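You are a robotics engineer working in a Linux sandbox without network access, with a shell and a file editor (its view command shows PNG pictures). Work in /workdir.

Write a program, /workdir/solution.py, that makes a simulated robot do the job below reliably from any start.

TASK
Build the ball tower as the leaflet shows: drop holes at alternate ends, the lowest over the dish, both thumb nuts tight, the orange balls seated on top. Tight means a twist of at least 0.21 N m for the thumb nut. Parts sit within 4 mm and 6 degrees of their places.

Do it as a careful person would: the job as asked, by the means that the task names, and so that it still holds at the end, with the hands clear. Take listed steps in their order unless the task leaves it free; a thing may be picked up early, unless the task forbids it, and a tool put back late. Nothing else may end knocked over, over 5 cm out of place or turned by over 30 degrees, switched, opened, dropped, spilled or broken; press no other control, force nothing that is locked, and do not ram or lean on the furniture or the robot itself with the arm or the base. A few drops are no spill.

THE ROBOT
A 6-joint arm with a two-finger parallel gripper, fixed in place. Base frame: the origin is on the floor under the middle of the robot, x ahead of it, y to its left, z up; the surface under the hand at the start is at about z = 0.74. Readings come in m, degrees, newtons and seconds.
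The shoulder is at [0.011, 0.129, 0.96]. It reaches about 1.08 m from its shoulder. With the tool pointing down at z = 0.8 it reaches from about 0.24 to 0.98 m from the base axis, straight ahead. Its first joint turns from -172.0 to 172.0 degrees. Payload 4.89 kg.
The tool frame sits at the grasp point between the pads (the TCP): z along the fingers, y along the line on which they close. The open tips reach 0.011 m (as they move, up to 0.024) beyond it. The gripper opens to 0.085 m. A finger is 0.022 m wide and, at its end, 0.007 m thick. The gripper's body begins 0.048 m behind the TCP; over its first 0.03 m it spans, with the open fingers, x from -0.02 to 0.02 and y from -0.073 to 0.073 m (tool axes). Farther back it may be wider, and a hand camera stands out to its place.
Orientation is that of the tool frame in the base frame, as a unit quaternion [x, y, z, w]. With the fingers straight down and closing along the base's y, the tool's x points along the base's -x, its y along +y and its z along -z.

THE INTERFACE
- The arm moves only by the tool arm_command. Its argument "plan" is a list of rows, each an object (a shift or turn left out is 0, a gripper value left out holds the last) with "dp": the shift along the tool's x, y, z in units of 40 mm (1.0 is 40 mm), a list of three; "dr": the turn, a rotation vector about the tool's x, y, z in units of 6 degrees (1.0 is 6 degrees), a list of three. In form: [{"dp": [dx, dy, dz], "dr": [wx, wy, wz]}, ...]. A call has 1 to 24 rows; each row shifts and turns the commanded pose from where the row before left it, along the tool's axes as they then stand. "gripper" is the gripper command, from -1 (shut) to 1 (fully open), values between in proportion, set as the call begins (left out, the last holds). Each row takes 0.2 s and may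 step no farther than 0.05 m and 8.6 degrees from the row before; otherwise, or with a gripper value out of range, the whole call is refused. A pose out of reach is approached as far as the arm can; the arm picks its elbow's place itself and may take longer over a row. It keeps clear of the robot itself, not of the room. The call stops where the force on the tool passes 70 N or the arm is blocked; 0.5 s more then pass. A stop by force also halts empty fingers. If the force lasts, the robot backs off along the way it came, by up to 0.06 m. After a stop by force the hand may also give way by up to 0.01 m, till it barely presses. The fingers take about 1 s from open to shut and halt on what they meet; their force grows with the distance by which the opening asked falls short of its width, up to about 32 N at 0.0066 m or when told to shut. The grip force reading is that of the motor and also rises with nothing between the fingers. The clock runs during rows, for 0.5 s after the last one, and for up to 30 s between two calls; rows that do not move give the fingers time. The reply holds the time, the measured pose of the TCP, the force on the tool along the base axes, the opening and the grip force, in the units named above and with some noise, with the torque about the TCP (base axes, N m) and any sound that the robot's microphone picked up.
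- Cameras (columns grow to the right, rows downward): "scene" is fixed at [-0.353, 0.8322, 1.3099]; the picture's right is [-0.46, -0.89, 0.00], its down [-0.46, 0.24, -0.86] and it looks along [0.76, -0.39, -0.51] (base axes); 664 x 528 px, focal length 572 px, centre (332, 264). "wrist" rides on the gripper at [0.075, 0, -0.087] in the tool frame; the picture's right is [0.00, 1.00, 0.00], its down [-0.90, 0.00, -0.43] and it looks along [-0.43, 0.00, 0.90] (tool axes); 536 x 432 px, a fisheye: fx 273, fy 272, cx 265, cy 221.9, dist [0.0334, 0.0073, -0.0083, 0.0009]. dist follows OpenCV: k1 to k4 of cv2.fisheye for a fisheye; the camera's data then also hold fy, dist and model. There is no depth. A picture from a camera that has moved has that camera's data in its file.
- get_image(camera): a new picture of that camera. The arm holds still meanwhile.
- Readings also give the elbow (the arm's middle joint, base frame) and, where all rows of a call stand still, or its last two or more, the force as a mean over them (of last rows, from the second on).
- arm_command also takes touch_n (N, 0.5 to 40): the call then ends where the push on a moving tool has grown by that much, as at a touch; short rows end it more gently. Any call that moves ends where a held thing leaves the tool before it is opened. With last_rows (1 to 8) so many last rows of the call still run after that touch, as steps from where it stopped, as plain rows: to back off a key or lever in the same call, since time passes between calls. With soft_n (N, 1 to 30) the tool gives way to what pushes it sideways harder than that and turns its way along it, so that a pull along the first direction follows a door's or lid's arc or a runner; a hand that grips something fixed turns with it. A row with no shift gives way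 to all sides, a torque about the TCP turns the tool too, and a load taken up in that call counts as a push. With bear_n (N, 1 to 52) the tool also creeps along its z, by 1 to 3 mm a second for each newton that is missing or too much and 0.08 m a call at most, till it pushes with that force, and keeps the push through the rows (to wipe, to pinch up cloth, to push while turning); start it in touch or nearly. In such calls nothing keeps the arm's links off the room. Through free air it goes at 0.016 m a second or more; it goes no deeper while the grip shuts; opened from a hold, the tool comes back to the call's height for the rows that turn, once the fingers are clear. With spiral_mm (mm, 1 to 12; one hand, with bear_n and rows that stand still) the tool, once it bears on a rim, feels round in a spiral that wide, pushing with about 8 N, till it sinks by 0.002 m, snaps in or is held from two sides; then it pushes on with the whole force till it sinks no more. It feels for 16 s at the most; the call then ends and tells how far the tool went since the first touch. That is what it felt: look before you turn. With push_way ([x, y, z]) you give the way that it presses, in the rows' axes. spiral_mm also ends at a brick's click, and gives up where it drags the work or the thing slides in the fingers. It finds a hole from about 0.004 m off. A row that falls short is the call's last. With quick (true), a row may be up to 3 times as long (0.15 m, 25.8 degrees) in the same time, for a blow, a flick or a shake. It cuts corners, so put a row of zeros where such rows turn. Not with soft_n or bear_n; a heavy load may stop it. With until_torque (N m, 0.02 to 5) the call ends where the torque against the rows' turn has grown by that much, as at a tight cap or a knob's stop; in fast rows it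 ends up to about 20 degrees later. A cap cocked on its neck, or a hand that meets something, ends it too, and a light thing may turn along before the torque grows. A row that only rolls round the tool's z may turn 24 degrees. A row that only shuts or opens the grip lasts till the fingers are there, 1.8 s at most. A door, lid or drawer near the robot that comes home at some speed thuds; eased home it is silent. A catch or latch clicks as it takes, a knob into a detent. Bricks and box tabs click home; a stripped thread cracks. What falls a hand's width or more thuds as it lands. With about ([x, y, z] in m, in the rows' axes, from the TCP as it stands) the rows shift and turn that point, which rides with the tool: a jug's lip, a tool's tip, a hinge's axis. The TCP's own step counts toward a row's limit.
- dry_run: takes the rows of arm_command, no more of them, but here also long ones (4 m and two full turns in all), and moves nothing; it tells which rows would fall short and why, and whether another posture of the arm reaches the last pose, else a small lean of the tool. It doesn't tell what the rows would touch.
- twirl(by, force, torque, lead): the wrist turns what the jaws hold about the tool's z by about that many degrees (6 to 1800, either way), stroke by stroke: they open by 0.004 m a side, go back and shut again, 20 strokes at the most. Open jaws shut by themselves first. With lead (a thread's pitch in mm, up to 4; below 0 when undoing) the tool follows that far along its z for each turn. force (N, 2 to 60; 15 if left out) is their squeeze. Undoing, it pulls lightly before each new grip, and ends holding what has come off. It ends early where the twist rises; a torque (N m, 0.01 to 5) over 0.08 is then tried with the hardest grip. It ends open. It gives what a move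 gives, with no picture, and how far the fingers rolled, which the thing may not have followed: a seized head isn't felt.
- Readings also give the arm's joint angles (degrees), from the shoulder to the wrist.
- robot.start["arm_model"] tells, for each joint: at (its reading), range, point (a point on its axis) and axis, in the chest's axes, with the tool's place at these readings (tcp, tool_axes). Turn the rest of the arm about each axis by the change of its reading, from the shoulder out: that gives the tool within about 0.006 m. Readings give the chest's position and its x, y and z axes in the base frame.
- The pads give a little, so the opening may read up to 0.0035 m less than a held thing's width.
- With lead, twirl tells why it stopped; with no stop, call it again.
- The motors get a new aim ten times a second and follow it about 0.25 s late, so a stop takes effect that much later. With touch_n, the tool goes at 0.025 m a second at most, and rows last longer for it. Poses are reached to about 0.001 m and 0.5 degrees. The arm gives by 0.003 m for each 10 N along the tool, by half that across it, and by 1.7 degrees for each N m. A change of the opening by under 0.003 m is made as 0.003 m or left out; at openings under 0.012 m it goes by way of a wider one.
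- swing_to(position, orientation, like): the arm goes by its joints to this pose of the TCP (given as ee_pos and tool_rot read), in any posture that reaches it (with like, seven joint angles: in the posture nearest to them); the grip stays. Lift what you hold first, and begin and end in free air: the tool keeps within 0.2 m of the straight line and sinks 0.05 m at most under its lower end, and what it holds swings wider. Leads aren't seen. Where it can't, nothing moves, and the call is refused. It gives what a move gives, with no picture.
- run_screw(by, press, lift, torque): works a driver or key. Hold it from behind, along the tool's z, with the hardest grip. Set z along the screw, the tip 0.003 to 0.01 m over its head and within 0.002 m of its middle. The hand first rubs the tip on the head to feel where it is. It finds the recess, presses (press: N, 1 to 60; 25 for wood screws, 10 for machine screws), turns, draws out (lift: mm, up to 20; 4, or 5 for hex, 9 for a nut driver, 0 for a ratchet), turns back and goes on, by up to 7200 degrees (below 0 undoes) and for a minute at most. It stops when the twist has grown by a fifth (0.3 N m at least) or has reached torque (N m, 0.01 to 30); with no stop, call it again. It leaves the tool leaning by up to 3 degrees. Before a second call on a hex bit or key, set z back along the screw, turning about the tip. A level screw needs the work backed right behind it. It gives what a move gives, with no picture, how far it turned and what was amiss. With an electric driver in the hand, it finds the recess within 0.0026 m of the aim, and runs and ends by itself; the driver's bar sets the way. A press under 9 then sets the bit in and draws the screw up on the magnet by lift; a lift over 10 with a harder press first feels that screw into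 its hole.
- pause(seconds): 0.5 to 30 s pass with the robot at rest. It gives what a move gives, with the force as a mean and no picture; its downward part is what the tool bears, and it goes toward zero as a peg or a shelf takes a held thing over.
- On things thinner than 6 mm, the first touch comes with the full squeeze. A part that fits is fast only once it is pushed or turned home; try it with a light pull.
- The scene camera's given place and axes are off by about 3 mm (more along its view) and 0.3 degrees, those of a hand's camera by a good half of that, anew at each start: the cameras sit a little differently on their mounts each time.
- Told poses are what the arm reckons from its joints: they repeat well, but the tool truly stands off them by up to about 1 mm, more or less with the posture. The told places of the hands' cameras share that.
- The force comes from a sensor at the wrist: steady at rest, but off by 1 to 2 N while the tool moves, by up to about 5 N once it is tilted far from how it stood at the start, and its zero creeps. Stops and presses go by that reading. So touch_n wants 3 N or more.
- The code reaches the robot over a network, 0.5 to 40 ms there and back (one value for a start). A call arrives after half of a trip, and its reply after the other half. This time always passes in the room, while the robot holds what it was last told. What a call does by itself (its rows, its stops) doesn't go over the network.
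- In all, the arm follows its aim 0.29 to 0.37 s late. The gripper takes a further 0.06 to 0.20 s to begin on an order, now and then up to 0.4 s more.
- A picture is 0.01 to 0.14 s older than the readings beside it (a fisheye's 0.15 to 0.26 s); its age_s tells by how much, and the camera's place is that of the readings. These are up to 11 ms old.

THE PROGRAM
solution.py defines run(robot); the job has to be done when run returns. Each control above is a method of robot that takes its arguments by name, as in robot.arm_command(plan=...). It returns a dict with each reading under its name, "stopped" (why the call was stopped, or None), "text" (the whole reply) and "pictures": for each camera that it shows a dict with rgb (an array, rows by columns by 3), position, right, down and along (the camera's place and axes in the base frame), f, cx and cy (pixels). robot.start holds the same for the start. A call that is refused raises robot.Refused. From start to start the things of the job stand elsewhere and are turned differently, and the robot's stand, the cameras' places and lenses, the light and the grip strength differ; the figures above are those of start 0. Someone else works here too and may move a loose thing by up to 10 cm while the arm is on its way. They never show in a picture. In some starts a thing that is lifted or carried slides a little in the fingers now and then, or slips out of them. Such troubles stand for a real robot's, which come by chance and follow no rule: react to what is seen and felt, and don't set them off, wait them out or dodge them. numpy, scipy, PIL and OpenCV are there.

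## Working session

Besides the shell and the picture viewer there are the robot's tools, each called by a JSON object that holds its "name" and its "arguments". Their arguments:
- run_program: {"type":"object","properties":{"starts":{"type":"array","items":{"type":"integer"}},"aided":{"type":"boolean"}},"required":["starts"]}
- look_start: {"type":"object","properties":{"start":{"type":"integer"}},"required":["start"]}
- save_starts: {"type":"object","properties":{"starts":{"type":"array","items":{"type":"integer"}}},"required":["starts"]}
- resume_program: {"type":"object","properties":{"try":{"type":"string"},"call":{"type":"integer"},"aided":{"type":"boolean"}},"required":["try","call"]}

Start 0 reads:
time_s: 0.0
ee_pos: [0.4863, 0.3035, 1.0294]
tool_rot: [0.0, 1.0, -0.001, 0.0]
contact_force: [0.0, 0.0, 0.0]
torque: [0.0, 0.0, 0.0]
finger_gap: 0.0852
grasp_force: 0.0
joint angles: [20.6, 4.1, 0.0, 102.5, 106.6, 90.1, 20.6]
elbow: [0.0859, 0.0169, 1.3839]
chest position: [0.0001, -0.0, 0.9601]
chest axes: [[1.0, 0.0, 0.0], [0.0, 1.0, 0.0], [0.0, 0.0, 1.0]]
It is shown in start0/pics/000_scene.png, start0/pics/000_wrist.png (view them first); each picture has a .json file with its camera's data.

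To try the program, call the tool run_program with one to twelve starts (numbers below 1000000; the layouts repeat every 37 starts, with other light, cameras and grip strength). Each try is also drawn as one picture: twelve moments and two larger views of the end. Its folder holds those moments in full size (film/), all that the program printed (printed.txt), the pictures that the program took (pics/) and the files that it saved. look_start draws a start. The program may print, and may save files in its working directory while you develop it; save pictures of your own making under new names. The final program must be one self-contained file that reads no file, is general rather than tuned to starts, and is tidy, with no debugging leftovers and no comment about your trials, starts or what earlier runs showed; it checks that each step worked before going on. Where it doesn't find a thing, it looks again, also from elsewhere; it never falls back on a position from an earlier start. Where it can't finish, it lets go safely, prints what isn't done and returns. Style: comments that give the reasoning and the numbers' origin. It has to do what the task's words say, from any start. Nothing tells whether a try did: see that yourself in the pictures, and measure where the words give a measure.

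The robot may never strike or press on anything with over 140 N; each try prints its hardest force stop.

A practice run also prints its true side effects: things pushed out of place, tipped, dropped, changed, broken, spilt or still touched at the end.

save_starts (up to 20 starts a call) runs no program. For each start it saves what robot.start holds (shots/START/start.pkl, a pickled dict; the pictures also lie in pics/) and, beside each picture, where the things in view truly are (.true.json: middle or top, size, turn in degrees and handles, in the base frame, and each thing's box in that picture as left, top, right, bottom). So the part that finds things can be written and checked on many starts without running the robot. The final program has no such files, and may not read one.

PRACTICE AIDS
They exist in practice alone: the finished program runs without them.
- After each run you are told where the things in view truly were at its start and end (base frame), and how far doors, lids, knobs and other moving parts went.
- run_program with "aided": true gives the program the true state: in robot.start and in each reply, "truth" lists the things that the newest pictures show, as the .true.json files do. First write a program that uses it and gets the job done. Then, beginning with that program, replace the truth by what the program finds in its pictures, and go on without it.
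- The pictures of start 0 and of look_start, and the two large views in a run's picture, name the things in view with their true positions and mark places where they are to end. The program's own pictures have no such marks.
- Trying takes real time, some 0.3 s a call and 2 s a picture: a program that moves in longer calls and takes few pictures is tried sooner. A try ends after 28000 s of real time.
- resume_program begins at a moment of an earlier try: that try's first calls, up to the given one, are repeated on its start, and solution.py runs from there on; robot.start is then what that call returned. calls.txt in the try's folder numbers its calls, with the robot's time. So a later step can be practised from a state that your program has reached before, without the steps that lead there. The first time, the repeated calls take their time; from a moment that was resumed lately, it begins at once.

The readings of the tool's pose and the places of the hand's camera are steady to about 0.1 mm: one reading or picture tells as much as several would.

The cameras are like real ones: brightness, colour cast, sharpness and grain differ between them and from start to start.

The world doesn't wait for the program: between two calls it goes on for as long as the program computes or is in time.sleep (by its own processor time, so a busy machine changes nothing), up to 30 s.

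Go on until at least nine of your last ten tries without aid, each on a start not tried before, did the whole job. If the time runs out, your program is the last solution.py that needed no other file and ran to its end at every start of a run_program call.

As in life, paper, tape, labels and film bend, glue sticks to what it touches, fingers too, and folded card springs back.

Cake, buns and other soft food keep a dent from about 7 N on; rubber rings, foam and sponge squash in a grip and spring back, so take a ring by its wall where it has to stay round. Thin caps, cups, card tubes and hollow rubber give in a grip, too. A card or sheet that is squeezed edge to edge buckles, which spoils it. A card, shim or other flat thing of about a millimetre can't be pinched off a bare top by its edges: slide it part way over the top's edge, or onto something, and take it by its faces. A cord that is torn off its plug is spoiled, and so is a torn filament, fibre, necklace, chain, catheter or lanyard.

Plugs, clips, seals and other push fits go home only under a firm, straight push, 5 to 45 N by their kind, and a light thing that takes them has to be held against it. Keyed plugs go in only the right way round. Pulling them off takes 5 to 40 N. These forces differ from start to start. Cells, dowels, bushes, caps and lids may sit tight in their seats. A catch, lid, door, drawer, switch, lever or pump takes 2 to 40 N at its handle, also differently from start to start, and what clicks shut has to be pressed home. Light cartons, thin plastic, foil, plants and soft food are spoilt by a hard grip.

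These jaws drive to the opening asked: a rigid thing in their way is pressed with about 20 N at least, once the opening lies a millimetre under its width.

```bash
cd /workdir; ls -laR . | head -50; cat start0/pics/*.json; nproc; free -g; python3 -c "import cv2, scipy, numpy; print(cv2.__version__, scipy.__version__, numpy.__version__)"; pip list 2>/dev/null
```

```text
.:
total 16
drwxr-xr-x  4 agent agent 4096 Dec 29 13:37 .
drwxr-xr-x 22 root  root  4096 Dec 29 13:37 ..
drwxr-xr-x  2 agent agent 4096 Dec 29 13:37 pics
drwxr-xr-x  3 agent agent 4096 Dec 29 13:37 start0

./pics:
total 8
drwxr-xr-x 2 agent agent 4096 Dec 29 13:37 .
drwxr-xr-x 4 agent agent 4096 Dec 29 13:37 ..

./start0:
total 12
drwxr-xr-x 3 agent agent 4096 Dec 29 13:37 .
drwxr-xr-x 4 agent agent 4096 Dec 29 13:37 ..
drwxr-xr-x 2 agent agent 4096 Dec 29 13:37 pics

./start0/pics:
total 928
drwxr-xr-x 2 agent agent   4096 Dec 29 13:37 .
drwxr-xr-x 3 agent agent   4096 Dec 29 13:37 ..
-rw-r--r-- 1 agent agent    199 Jan  1  1970 000_scene.json
-rw-r--r-- 1 agent agent 554632 Jan  1  1970 000_scene.png
-rw-r--r-- 1 agent agent    273 Jan  1  1970 000_wrist.json
-rw-r--r-- 1 agent agent 376302 Jan  1  1970 000_wrist.png
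{"position": [-0.353, 0.8322, 1.3099], "right": [-0.4583, -0.8888, 0.0], "down": [-0.4562, 0.2352, -0.8582], "along": [0.7628, -0.3933, -0.5132], "f": 571.9, "cx": 332.0, "cy": 264.0, "age_s": 0.061}{"position": [0.4105, 0.3028, 1.1158], "right": [0.0013, 1.0, -0.0022], "down": [0.9026, -0.0002, 0.4304], "along": [0.4304, -0.0026, -0.9026], "f": 273.0, "cx": 265.0, "cy": 221.9, "fy": 272.0, "dist": [0.0334, 0.0073, -0.0083, 0.0009], "model": "fisheye", "age_s": 0.243}2
               total        used        free      shared  buff/cache   available
Mem:               3           0           3           0           0           3
Swap:              0           0           0
4.12.0 1.16.1 2.3.5
```

View /workdir/start0/pics/000_scene.png

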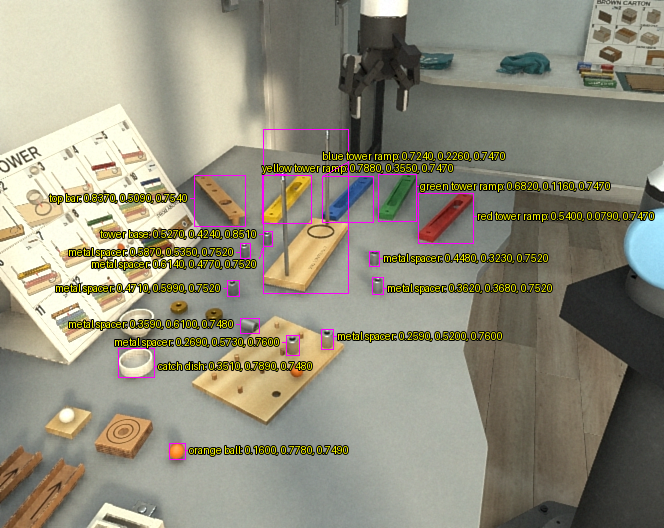

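View /workdir/start0/pics/000_wrist.png

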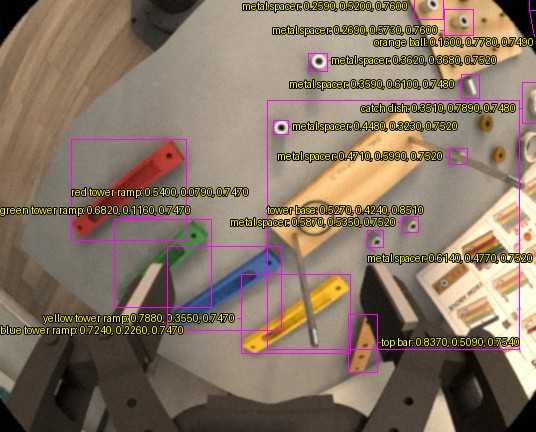

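{"name": "save_starts", "arguments": {"starts": [0,1,2,3,4,5,6,7,8,9,10,11,12,13,14,15,16,17,18,19]}}

```text
shots/0: start.pkl, pics/000_scene.true.json, pics/000_wrist.true.json
shots/1: start.pkl, pics/000_scene.true.json, pics/000_wrist.true.json
shots/2: start.pkl, pics/000_scene.true.json, pics/000_wrist.true.json
shots/3: start.pkl, pics/000_scene.true.json, pics/000_wrist.true.json
shots/4: start.pkl, pics/000_scene.true.json, pics/000_wrist.true.json
shots/5: start.pkl, pics/000_scene.true.json, pics/000_wrist.true.json
shots/6: start.pkl, pics/000_scene.true.json, pics/000_wrist.true.json
shots/7: start.pkl, pics/000_scene.true.json, pics/000_wrist.true.json
shots/8: start.pkl, pics/000_scene.true.json, pics/000_wrist.true.json
shots/9: start.pkl, pics/000_scene.true.json, pics/000_wrist.true.json
shots/10: start.pkl, pics/000_scene.true.json, pics/000_wrist.true.json
shots/11: start.pkl, pics/000_scene.true.json, pics/000_wrist.true.json
shots/12: start.pkl, pics/000_scene.true.json, pics/000_wrist.true.json
shots/13: start.pkl, pics/000_scene.true.json, pics/000_wrist.true.json
shots/14: start.pkl, pics/000_scene.true.json, pics/000_wrist.true.json
shots/15: start.pkl, pics/000_scene.true.json, pics/000_wrist.true.json
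shots/16: start.pkl, pics/000_scene.true.json, pics/000_wrist.true.json
shots/17: start.pkl, pics/000_scene.true.json, pics/000_wrist.true.json
shots/18: start.pkl, pics/000_scene.true.json, pics/000_wrist.true.json
shots/19: start.pkl, pics/000_scene.true.json, pics/000_wrist.true.json
```

{"name": "look_start", "arguments": {"start": 1}}

```text
time_s: 0.0
ee_pos: [0.3629, 0.425, 1.0891]
tool_rot: [0.0, 1.0, -0.001, 0.0]
contact_force: [0.0, 0.0, 0.0]
torque: [0.0, 0.0, 0.0]
finger_gap: 0.0853
grasp_force: 0.1
joint angles: [39.7, 2.2, 0.0, 95.6, 97.7, 90.1, 39.7]
elbow: [0.068, 0.0159, 1.3851]
chest position: [0.0001, 0.0001, 0.96]
chest axes: [[1.0, 0.0, 0.0], [0.0, 1.0, 0.0], [0.0, 0.0, 1.0]]
pictures: runs/002_start1/pics/000_scene.png, runs/002_start1/pics/000_wrist.png
```

```bash
cd /workdir; ls -R shots/0 runs; python3 -c "
import pickle,json
d=pickle.load(open('shots/0/start.pkl','rb'))
for k,v in d.items():
    if k=='pictures':
        for c,p in v.items(): print(c,{a:(b if a!='rgb' else b.shape) for a,b in p.items()})
    else: print(k,repr(v))
"; cat shots/0/pics/000_scene.true.json; echo; cat shots/0/pics/000_wrist.true.json
```

```text
runs:
002_start1

runs/002_start1:
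pics

runs/002_start1/pics:
000_scene.json
000_scene.png
000_wrist.json
000_wrist.png

shots/0:
pics
start.pkl

shots/0/pics:
000_scene.json
000_scene.png
000_scene.true.json
000_wrist.json
000_wrist.png
000_wrist.true.json
stopped None
text 'time_s: 0.0\nee_pos: [0.4863, 0.3035, 1.0294]\ntool_rot: [0.0, 1.0, -0.001, 0.0]\ncontact_force: [0.0, 0.0, 0.0]\ntorque: [0.0, 0.0, 0.0]\nfinger_gap: 0.0852\ngrasp_force: 0.0\njoint angles: [20.6, 4.1, 0.0, 102.5, 106.6, 90.1, 20.6]\nelbow: [0.0859, 0.0169, 1.3839]\nchest position: [0.0001, -0.0, 0.9601]\nchest axes: [[1.0, 0.0, 0.0], [0.0, 1.0, 0.0], [0.0, 0.0, 1.0]]'
time_s 0.0
ee_pos [0.4863, 0.3035, 1.0294]
tool_rot [0.0, 1.0, -0.001, 0.0]
contact_force [0.0, 0.0, 0.0]
torque [0.0, 0.0, 0.0]
finger_gap 0.0852
grasp_force 0.0
joint angles [20.6, 4.1, 0.0, 102.5, 106.6, 90.1, 20.6]
elbow [0.0859, 0.0169, 1.3839]
chest position [0.0001, -0.0, 0.9601]
chest axes [[1.0, 0.0, 0.0], [0.0, 1.0, 0.0], [0.0, 0.0, 1.0]]
scene {'position': array([-0.353 ,  0.8322,  1.3099]), 'right': array([-0.4583, -0.8888,  0.    ]), 'down': array([-0.4562,  0.2352, -0.8582]), 'along': array([ 0.7628, -0.3933, -0.5132]), 'f': 571.9, 'cx': 332.0, 'cy': 264.0, 'age_s': 0.061, 'rgb': (528, 664, 3)}
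wrist {'position': array([0.4105, 0.3028, 1.1158]), 'right': array([ 0.0013,  1.    , -0.0022]), 'down': array([ 9.026e-01, -2.000e-04,  4.304e-01]), 'along': array([ 0.4304, -0.0026, -0.9026]), 'f': 273.0, 'cx': 265.0, 'cy': 221.9, 'fy': 272.0, 'dist': array([ 0.0334,  0.0073, -0.0083,  0.0009]), 'model': 'fisheye', 'age_s': 0.243, 'rgb': (432, 536, 3)}
arm_model {'at': [20.64, 4.12, 0.0, 102.54, 106.63, 90.06, 20.61], 'range': [[-170.0, 170.0], [-95.0, 112.0], [0.0, 0.0], [2.0, 164.0], [-66.0, 273.0], [-170.0, 170.0], [-175.0, 175.0]], 'point': [[0.06, 0.0, 0.0], [0.0114, 0.1291, 0.0], [0.0114, 0.1291, 0.0], [0.0861, 0.0173, 0.4239], [0.4376, 0.1497, 0.3115], [0.3928, 0.2685, 0.3115], [0.4864, 0.3037, 0.2114]], 'axis': [[0.0, 0.0, 1.0], [-0.3525, 0.9358, 0.0], [0.0, 0.0, 0.0], [-0.3525, 0.9358, 0.0], [0.3525, -0.9358, 0.0], [-0.9358, -0.3525, 0.0006], [-0.0002, -0.0011, -1.0]], 'slides': [False, False, False, False, False, False, False], 'tcp': [0.4863, 0.3035, 0.0694], 'tool_axes': [[-1.0, -0.0006, 0.0002], [-0.0006, 1.0, -0.0011], [-0.0002, -0.0011, -1.0]]}
{"time_s": 0.0, "things": [{"name": "tower base", "centre": [0.527, 0.424, 0.851], "size": [0.25, 0.08, 0.223], "yaw": -46.0, "tilt": 0, "foot_top_z": [0.74, 0.963], "box": [263, 129, 348, 293]}, {"name": "catch dish", "centre": [0.351, 0.789, 0.748], "size": [0.048, 0.048, 0.016], "yaw": 38.0, "tilt": 0, "foot_top_z": [0.74, 0.756], "box": [118, 348, 154, 377]}, {"name": "metal spacer", "centre": [0.359, 0.61, 0.748], "size": [0.018, 0.018, 0.024], "yaw": 124.0, "tilt": 90, "foot_top_z": [0.737, 0.76], "box": [240, 318, 259, 333]}, {"name": "metal spacer", "centre": [0.269, 0.573, 0.76], "size": [0.018, 0.018, 0.024], "yaw": -137.0, "tilt": 0, "foot_top_z": [0.748, 0.772], "box": [286, 335, 299, 355]}, {"name": "red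 tower ramp", "centre": [0.54, 0.079, 0.747], "size": [0.24, 0.034, 0.015], "yaw": -59.0, "tilt": 0, "foot_top_z": [0.74, 0.755], "box": [418, 193, 473, 243]}, {"name": "metal spacer", "centre": [0.362, 0.368, 0.752], "size": [0.018, 0.018, 0.024], "yaw": -95.0, "tilt": 0, "foot_top_z": [0.74, 0.764], "box": [372, 277, 383, 294]}, {"name": "metal spacer", "centre": [0.614, 0.477, 0.752], "size": [0.018, 0.018, 0.024], "yaw": -74.0, "tilt": 0, "foot_top_z": [0.74, 0.764], "box": [263, 231, 272, 246]}, {"name": "yellow tower ramp", "centre": [0.788, 0.355, 0.747], "size": [0.24, 0.034, 0.015], "yaw": -44.0, "tilt": 0, "foot_top_z": [0.74, 0.755], "box": [262, 175, 311, 223]}, {"name": "metal spacer", "centre": [0.471, 0.599, 0.752], "size": [0.018, 0.018, 0.024], "yaw": 177.0, "tilt": 0, "foot_top_z": [0.74, 0.764], "box": [227, 280, 239, 296]}, {"name": "metal spacer", "centre": [0.259, 0.52, 0.76], "size": [0.018, 0.018, 0.024], "yaw": 31.0, "tilt": 0, "foot_top_z": [0.748, 0.772], "box": [321, 329, 333, 349]}, {"name": "green tower ramp", "centre": [0.682, 0.116, 0.747], "size": [0.24, 0.034, 0.015], "yaw": 133.0, "tilt": 0, "foot_top_z": [0.74, 0.755], "box": [378, 174, 416, 221]}, {"name": "metal spacer", "centre": [0.587, 0.535, 0.752], "size": [0.018, 0.018, 0.024], "yaw": -3.0, "tilt": 0, "foot_top_z": [0.74, 0.764], "box": [240, 243, 250, 258]}, {"name": "metal spacer", "centre": [0.448, 0.323, 0.752], "size": [0.018, 0.018, 0.024], "yaw": 173.0, "tilt": 0, "foot_top_z": [0.74, 0.764], "box": [369, 251, 379, 266]}, {"name": "blue tower ramp", "centre": [0.724, 0.226, 0.747], "size": [0.24, 0.034, 0.015], "yaw": 129.0, "tilt": 0, "foot_top_z": [0.74, 0.755], "box": [322, 176, 373, 222]}, {"name": "top bar", "centre": [0.837, 0.509, 0.754], "size": [0.24, 0.036, 0.028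], "yaw": -178.0, "tilt": 0, "foot_top_z": [0.74, 0.768], "box": [194, 175, 245, 226]}, {"name": "orange ball", "centre": [0.16, 0.778, 0.749], "size": [0.019, 0.019, 0.019], "yaw": 72.0, "tilt": 0, "foot_top_z": [0.74, 0.759], "box": [169, 443, 185, 459]}]}
{"time_s": 0.0, "things": [{"name": "tower base", "centre": [0.527, 0.424, 0.851], "size": [0.25, 0.08, 0.223], "yaw": -46.0, "tilt": 0, "foot_top_z": [0.74, 0.963], "box": [267, 100, 519, 349]}, {"name": "catch dish", "centre": [0.351, 0.789, 0.748], "size": [0.048, 0.048, 0.016], "yaw": 38.0, "tilt": 0, "foot_top_z": [0.74, 0.756], "box": [522, 82, 553, 123]}, {"name": "metal spacer", "centre": [0.359, 0.61, 0.748], "size": [0.018, 0.018, 0.024], "yaw": 124.0, "tilt": 90, "foot_top_z": [0.737, 0.76], "box": [461, 74, 479, 98]}, {"name": "metal spacer", "centre": [0.269, 0.573, 0.76], "size": [0.018, 0.018, 0.024], "yaw": -137.0, "tilt": 0, "foot_top_z": [0.748, 0.772], "box": [444, 9, 473, 35]}, {"name": "red tower ramp", "centre": [0.54, 0.079, 0.747], "size": [0.24, 0.034, 0.015], "yaw": -59.0, "tilt": 0, "foot_top_z": [0.74, 0.755], "box": [71, 139, 186, 240]}, {"name": "metal spacer", "centre": [0.362, 0.368, 0.752], "size": [0.018, 0.018, 0.024], "yaw": -95.0, "tilt": 0, "foot_top_z": [0.74, 0.764], "box": [308, 53, 327, 71]}, {"name": "metal spacer", "centre": [0.614, 0.477, 0.752], "size": [0.018, 0.018, 0.024], "yaw": -74.0, "tilt": 0, "foot_top_z": [0.74, 0.764], "box": [367, 230, 383, 247]}, {"name": "yellow tower ramp", "centre": [0.788, 0.355, 0.747], "size": [0.24, 0.034, 0.015], "yaw": -44.0, "tilt": 0, "foot_top_z": [0.74, 0.755], "box": [241, 274, 350, 353]}, {"name": "metal spacer", "centre": [0.471, 0.599, 0.752], "size": [0.018, 0.018, 0.024], "yaw": 177.0, "tilt": 0, "foot_top_z": [0.74, 0.764],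 "box": [449, 148, 467, 164]}, {"name": "metal spacer", "centre": [0.259, 0.52, 0.76], "size": [0.018, 0.018, 0.024], "yaw": 31.0, "tilt": 0, "foot_top_z": [0.748, 0.772], "box": [414, -7, 443, 19]}, {"name": "green tower ramp", "centre": [0.682, 0.116, 0.747], "size": [0.24, 0.034, 0.015], "yaw": 133.0, "tilt": 0, "foot_top_z": [0.74, 0.755], "box": [114, 219, 211, 307]}, {"name": "metal spacer", "centre": [0.587, 0.535, 0.752], "size": [0.018, 0.018, 0.024], "yaw": -3.0, "tilt": 0, "foot_top_z": [0.74, 0.764], "box": [402, 216, 418, 232]}, {"name": "metal spacer", "centre": [0.448, 0.323, 0.752], "size": [0.018, 0.018, 0.024], "yaw": 173.0, "tilt": 0, "foot_top_z": [0.74, 0.764], "box": [273, 120, 288, 134]}, {"name": "blue tower ramp", "centre": [0.724, 0.226, 0.747], "size": [0.24, 0.034, 0.015], "yaw": 129.0, "tilt": 0, "foot_top_z": [0.74, 0.755], "box": [167, 246, 281, 330]}, {"name": "top bar", "centre": [0.837, 0.509, 0.754], "size": [0.24, 0.036, 0.028], "yaw": -178.0, "tilt": 0, "foot_top_z": [0.74, 0.768], "box": [348, 314, 377, 372]}, {"name": "orange ball", "centre": [0.16, 0.778, 0.749], "size": [0.019, 0.019, 0.019], "yaw": 72.0, "tilt": 0, "foot_top_z": [0.74, 0.759], "box": [529, -3, 539, 10]}]}
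```

View /workdir/runs/002_start1/pics/000_scene.png

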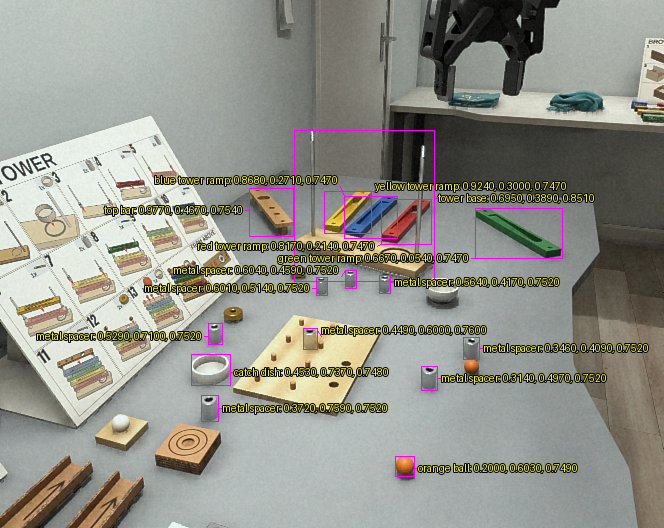

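View /workdir/runs/002_start1/pics/000_wrist.png

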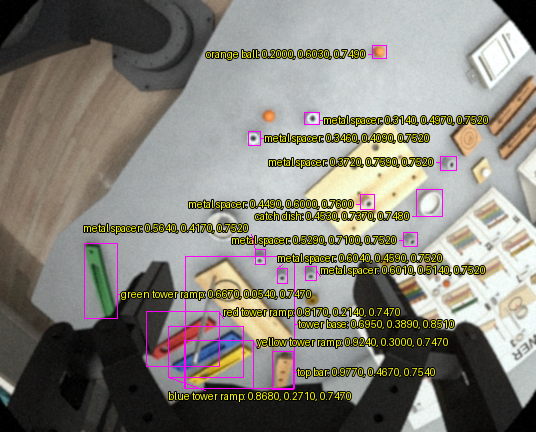

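```bash
cd /workdir; mkdir -p v; python3 -c "
import cv2,numpy as np
for s in (0,1):
    im=cv2.imread(f'shots/{s}/pics/000_scene.png')
    cv2.imwrite(f'v/s{s}.png',cv2.resize(im,None,fx=2.4,fy=2.4,interpolation=cv2.INTER_CUBIC))
ims=[cv2.imread(f'shots/{s}/pics/000_scene.png') for s in range(20)]
for k in range(0,20,6):
    t=(ims[k:k+6]+[ims[0]*0]*6)[:6]
    t=[cv2.resize(i,(664,528)) for i in t]
    cv2.imwrite(f'v/m{k}.png',np.vstack([np.hstack(t[:3]),np.hstack(t[3:])]))
"
```

```text
(no output)
```

View /workdir/v/s0.png

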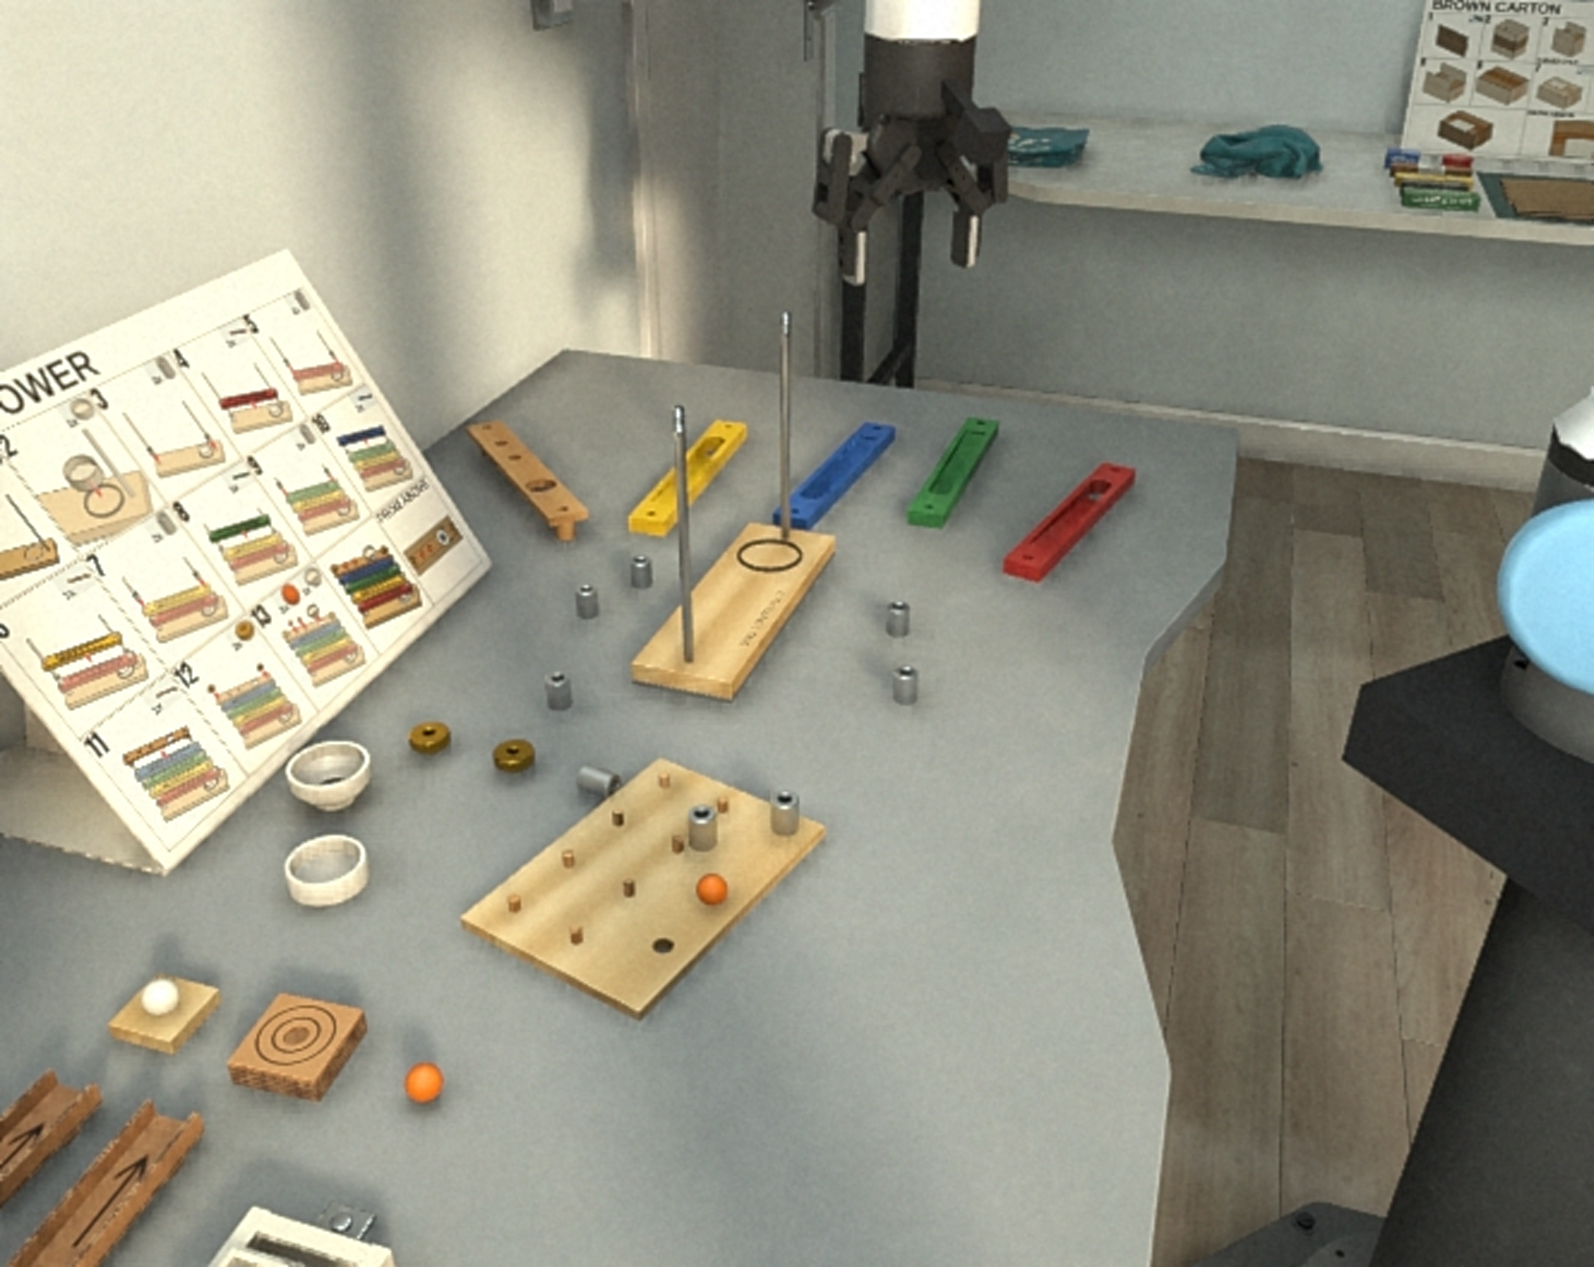

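View /workdir/v/s1.png

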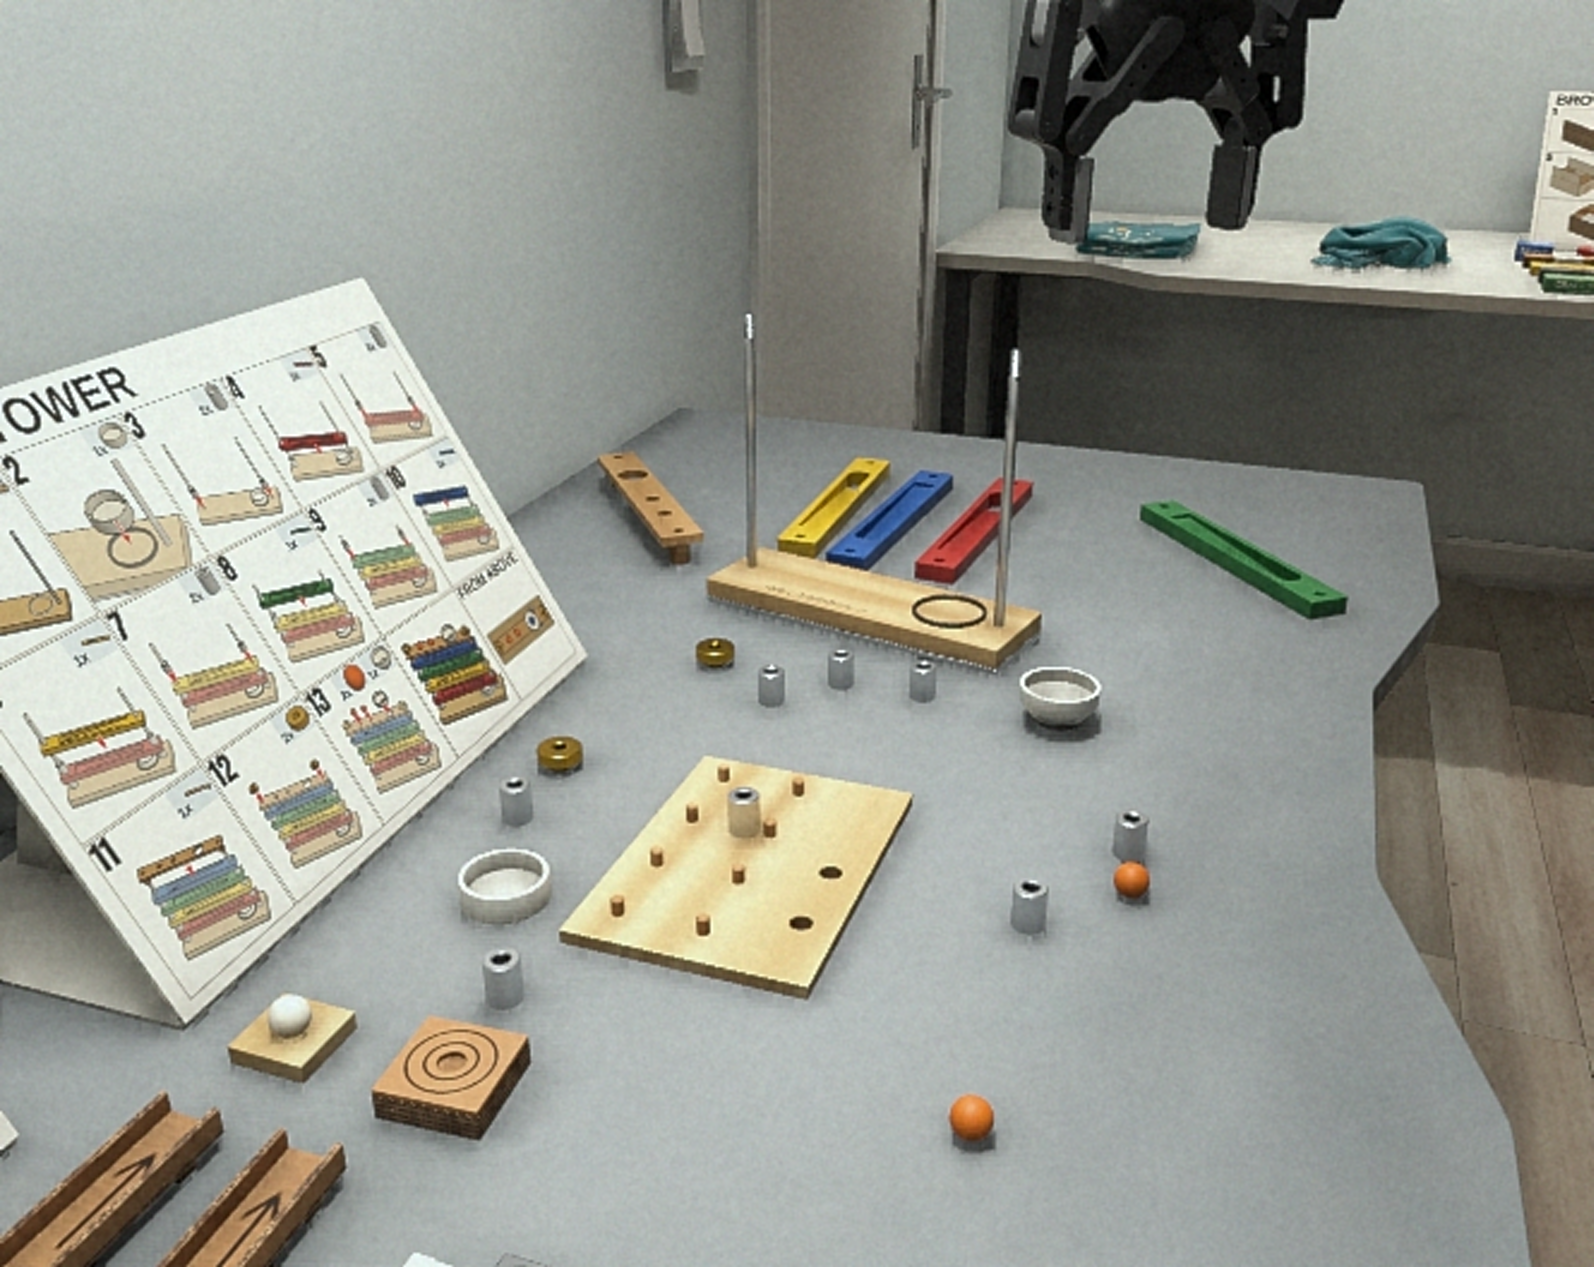

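View /workdir/v/m0.png

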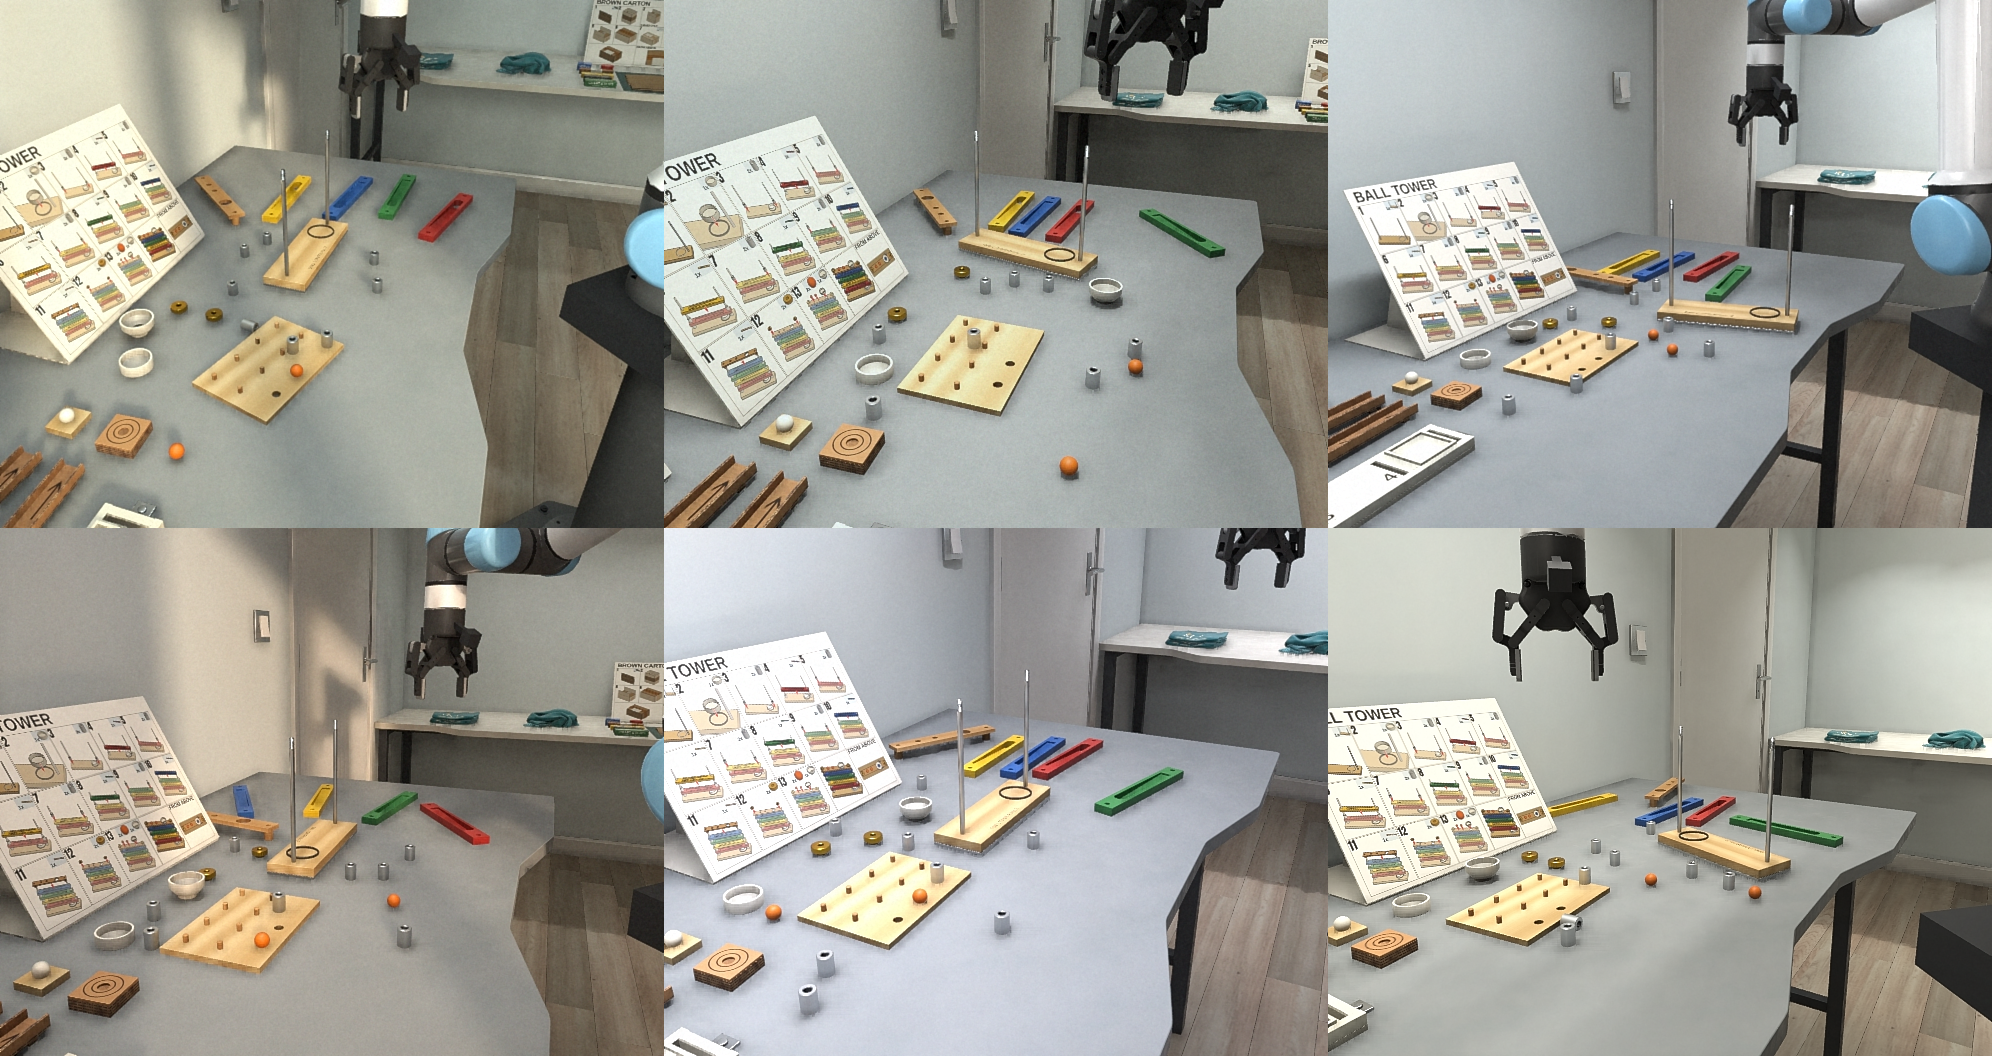

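View /workdir/v/m6.png

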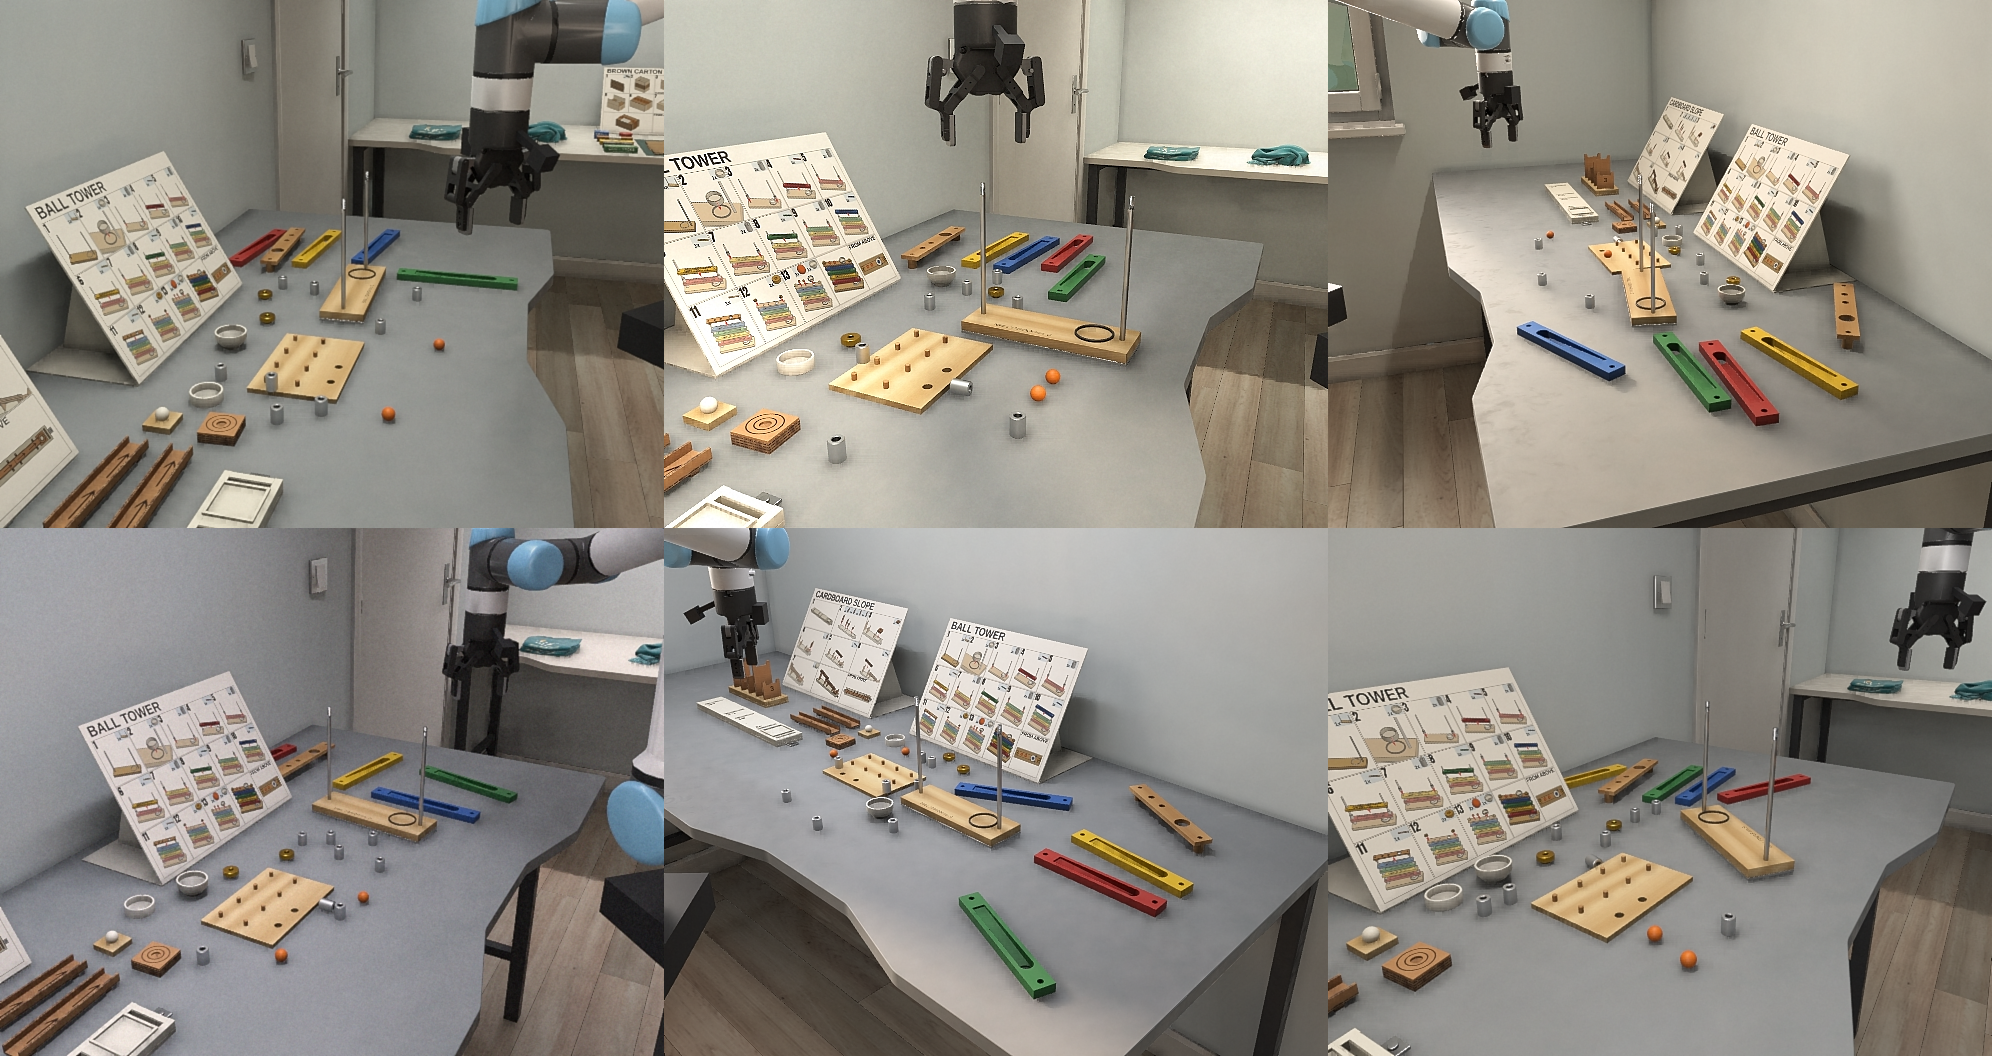

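View /workdir/v/m12.png

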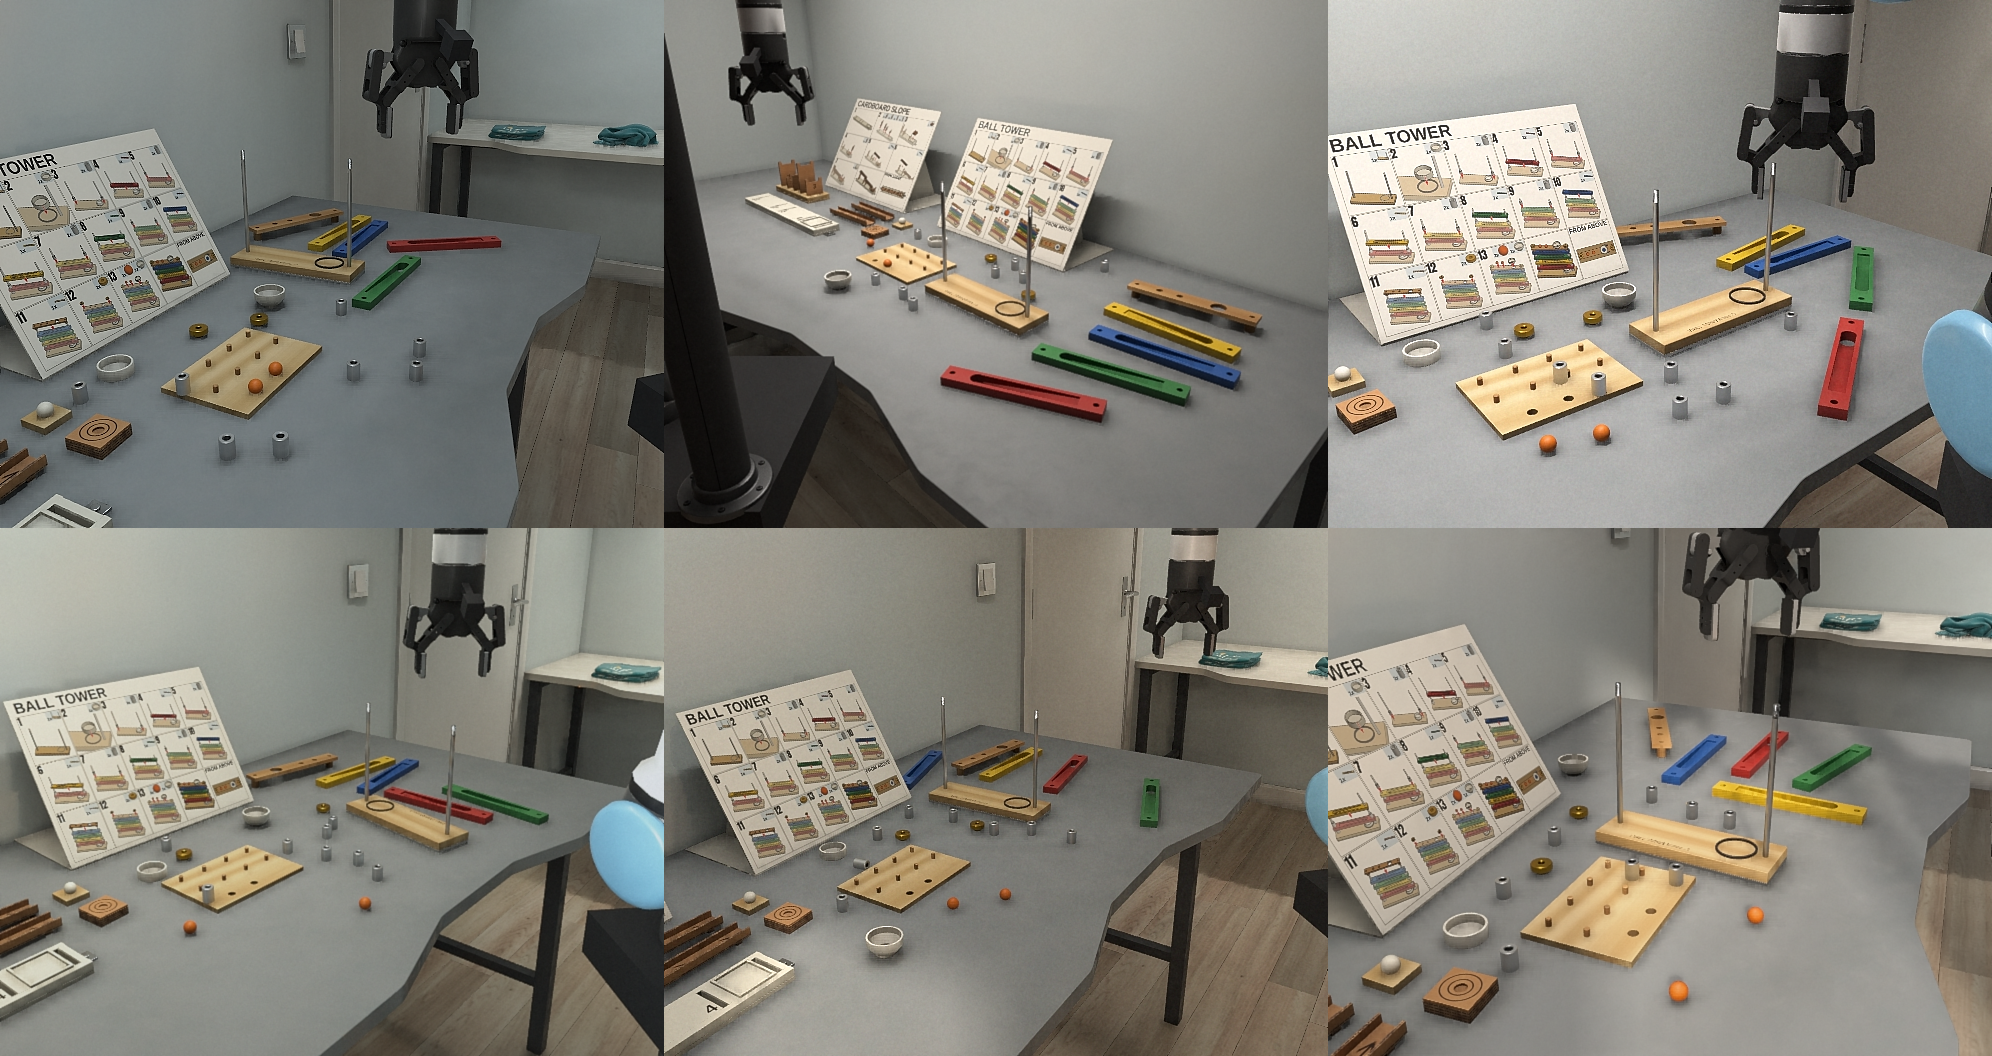

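{"name": "save_starts", "arguments": {"starts": [20,21,22,23,24,25,26,27,28,29,30,31,32,33,34,35,36]}}

```text
shots/20: start.pkl, pics/000_scene.true.json, pics/000_wrist.true.json
shots/21: start.pkl, pics/000_scene.true.json, pics/000_wrist.true.json
shots/22: start.pkl, pics/000_scene.true.json, pics/000_wrist.true.json
shots/23: start.pkl, pics/000_scene.true.json, pics/000_wrist.true.json
shots/24: start.pkl, pics/000_scene.true.json, pics/000_wrist.true.json
shots/25: start.pkl, pics/000_scene.true.json, pics/000_wrist.true.json
shots/26: start.pkl, pics/000_scene.true.json, pics/000_wrist.true.json
shots/27: start.pkl, pics/000_scene.true.json, pics/000_wrist.true.json
shots/28: start.pkl, pics/000_scene.true.json, pics/000_wrist.true.json
shots/29: start.pkl, pics/000_scene.true.json, pics/000_wrist.true.json
shots/30: start.pkl, pics/000_scene.true.json, pics/000_wrist.true.json
shots/31: start.pkl, pics/000_scene.true.json, pics/000_wrist.true.json
shots/32: start.pkl, pics/000_scene.true.json, pics/000_wrist.true.json
shots/33: start.pkl, pics/000_scene.true.json, pics/000_wrist.true.json
shots/34: start.pkl, pics/000_scene.true.json, pics/000_wrist.true.json
shots/35: start.pkl, pics/000_scene.true.json, pics/000_wrist.true.json
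shots/36: start.pkl, pics/000_scene.true.json, pics/000_wrist.true.json
```

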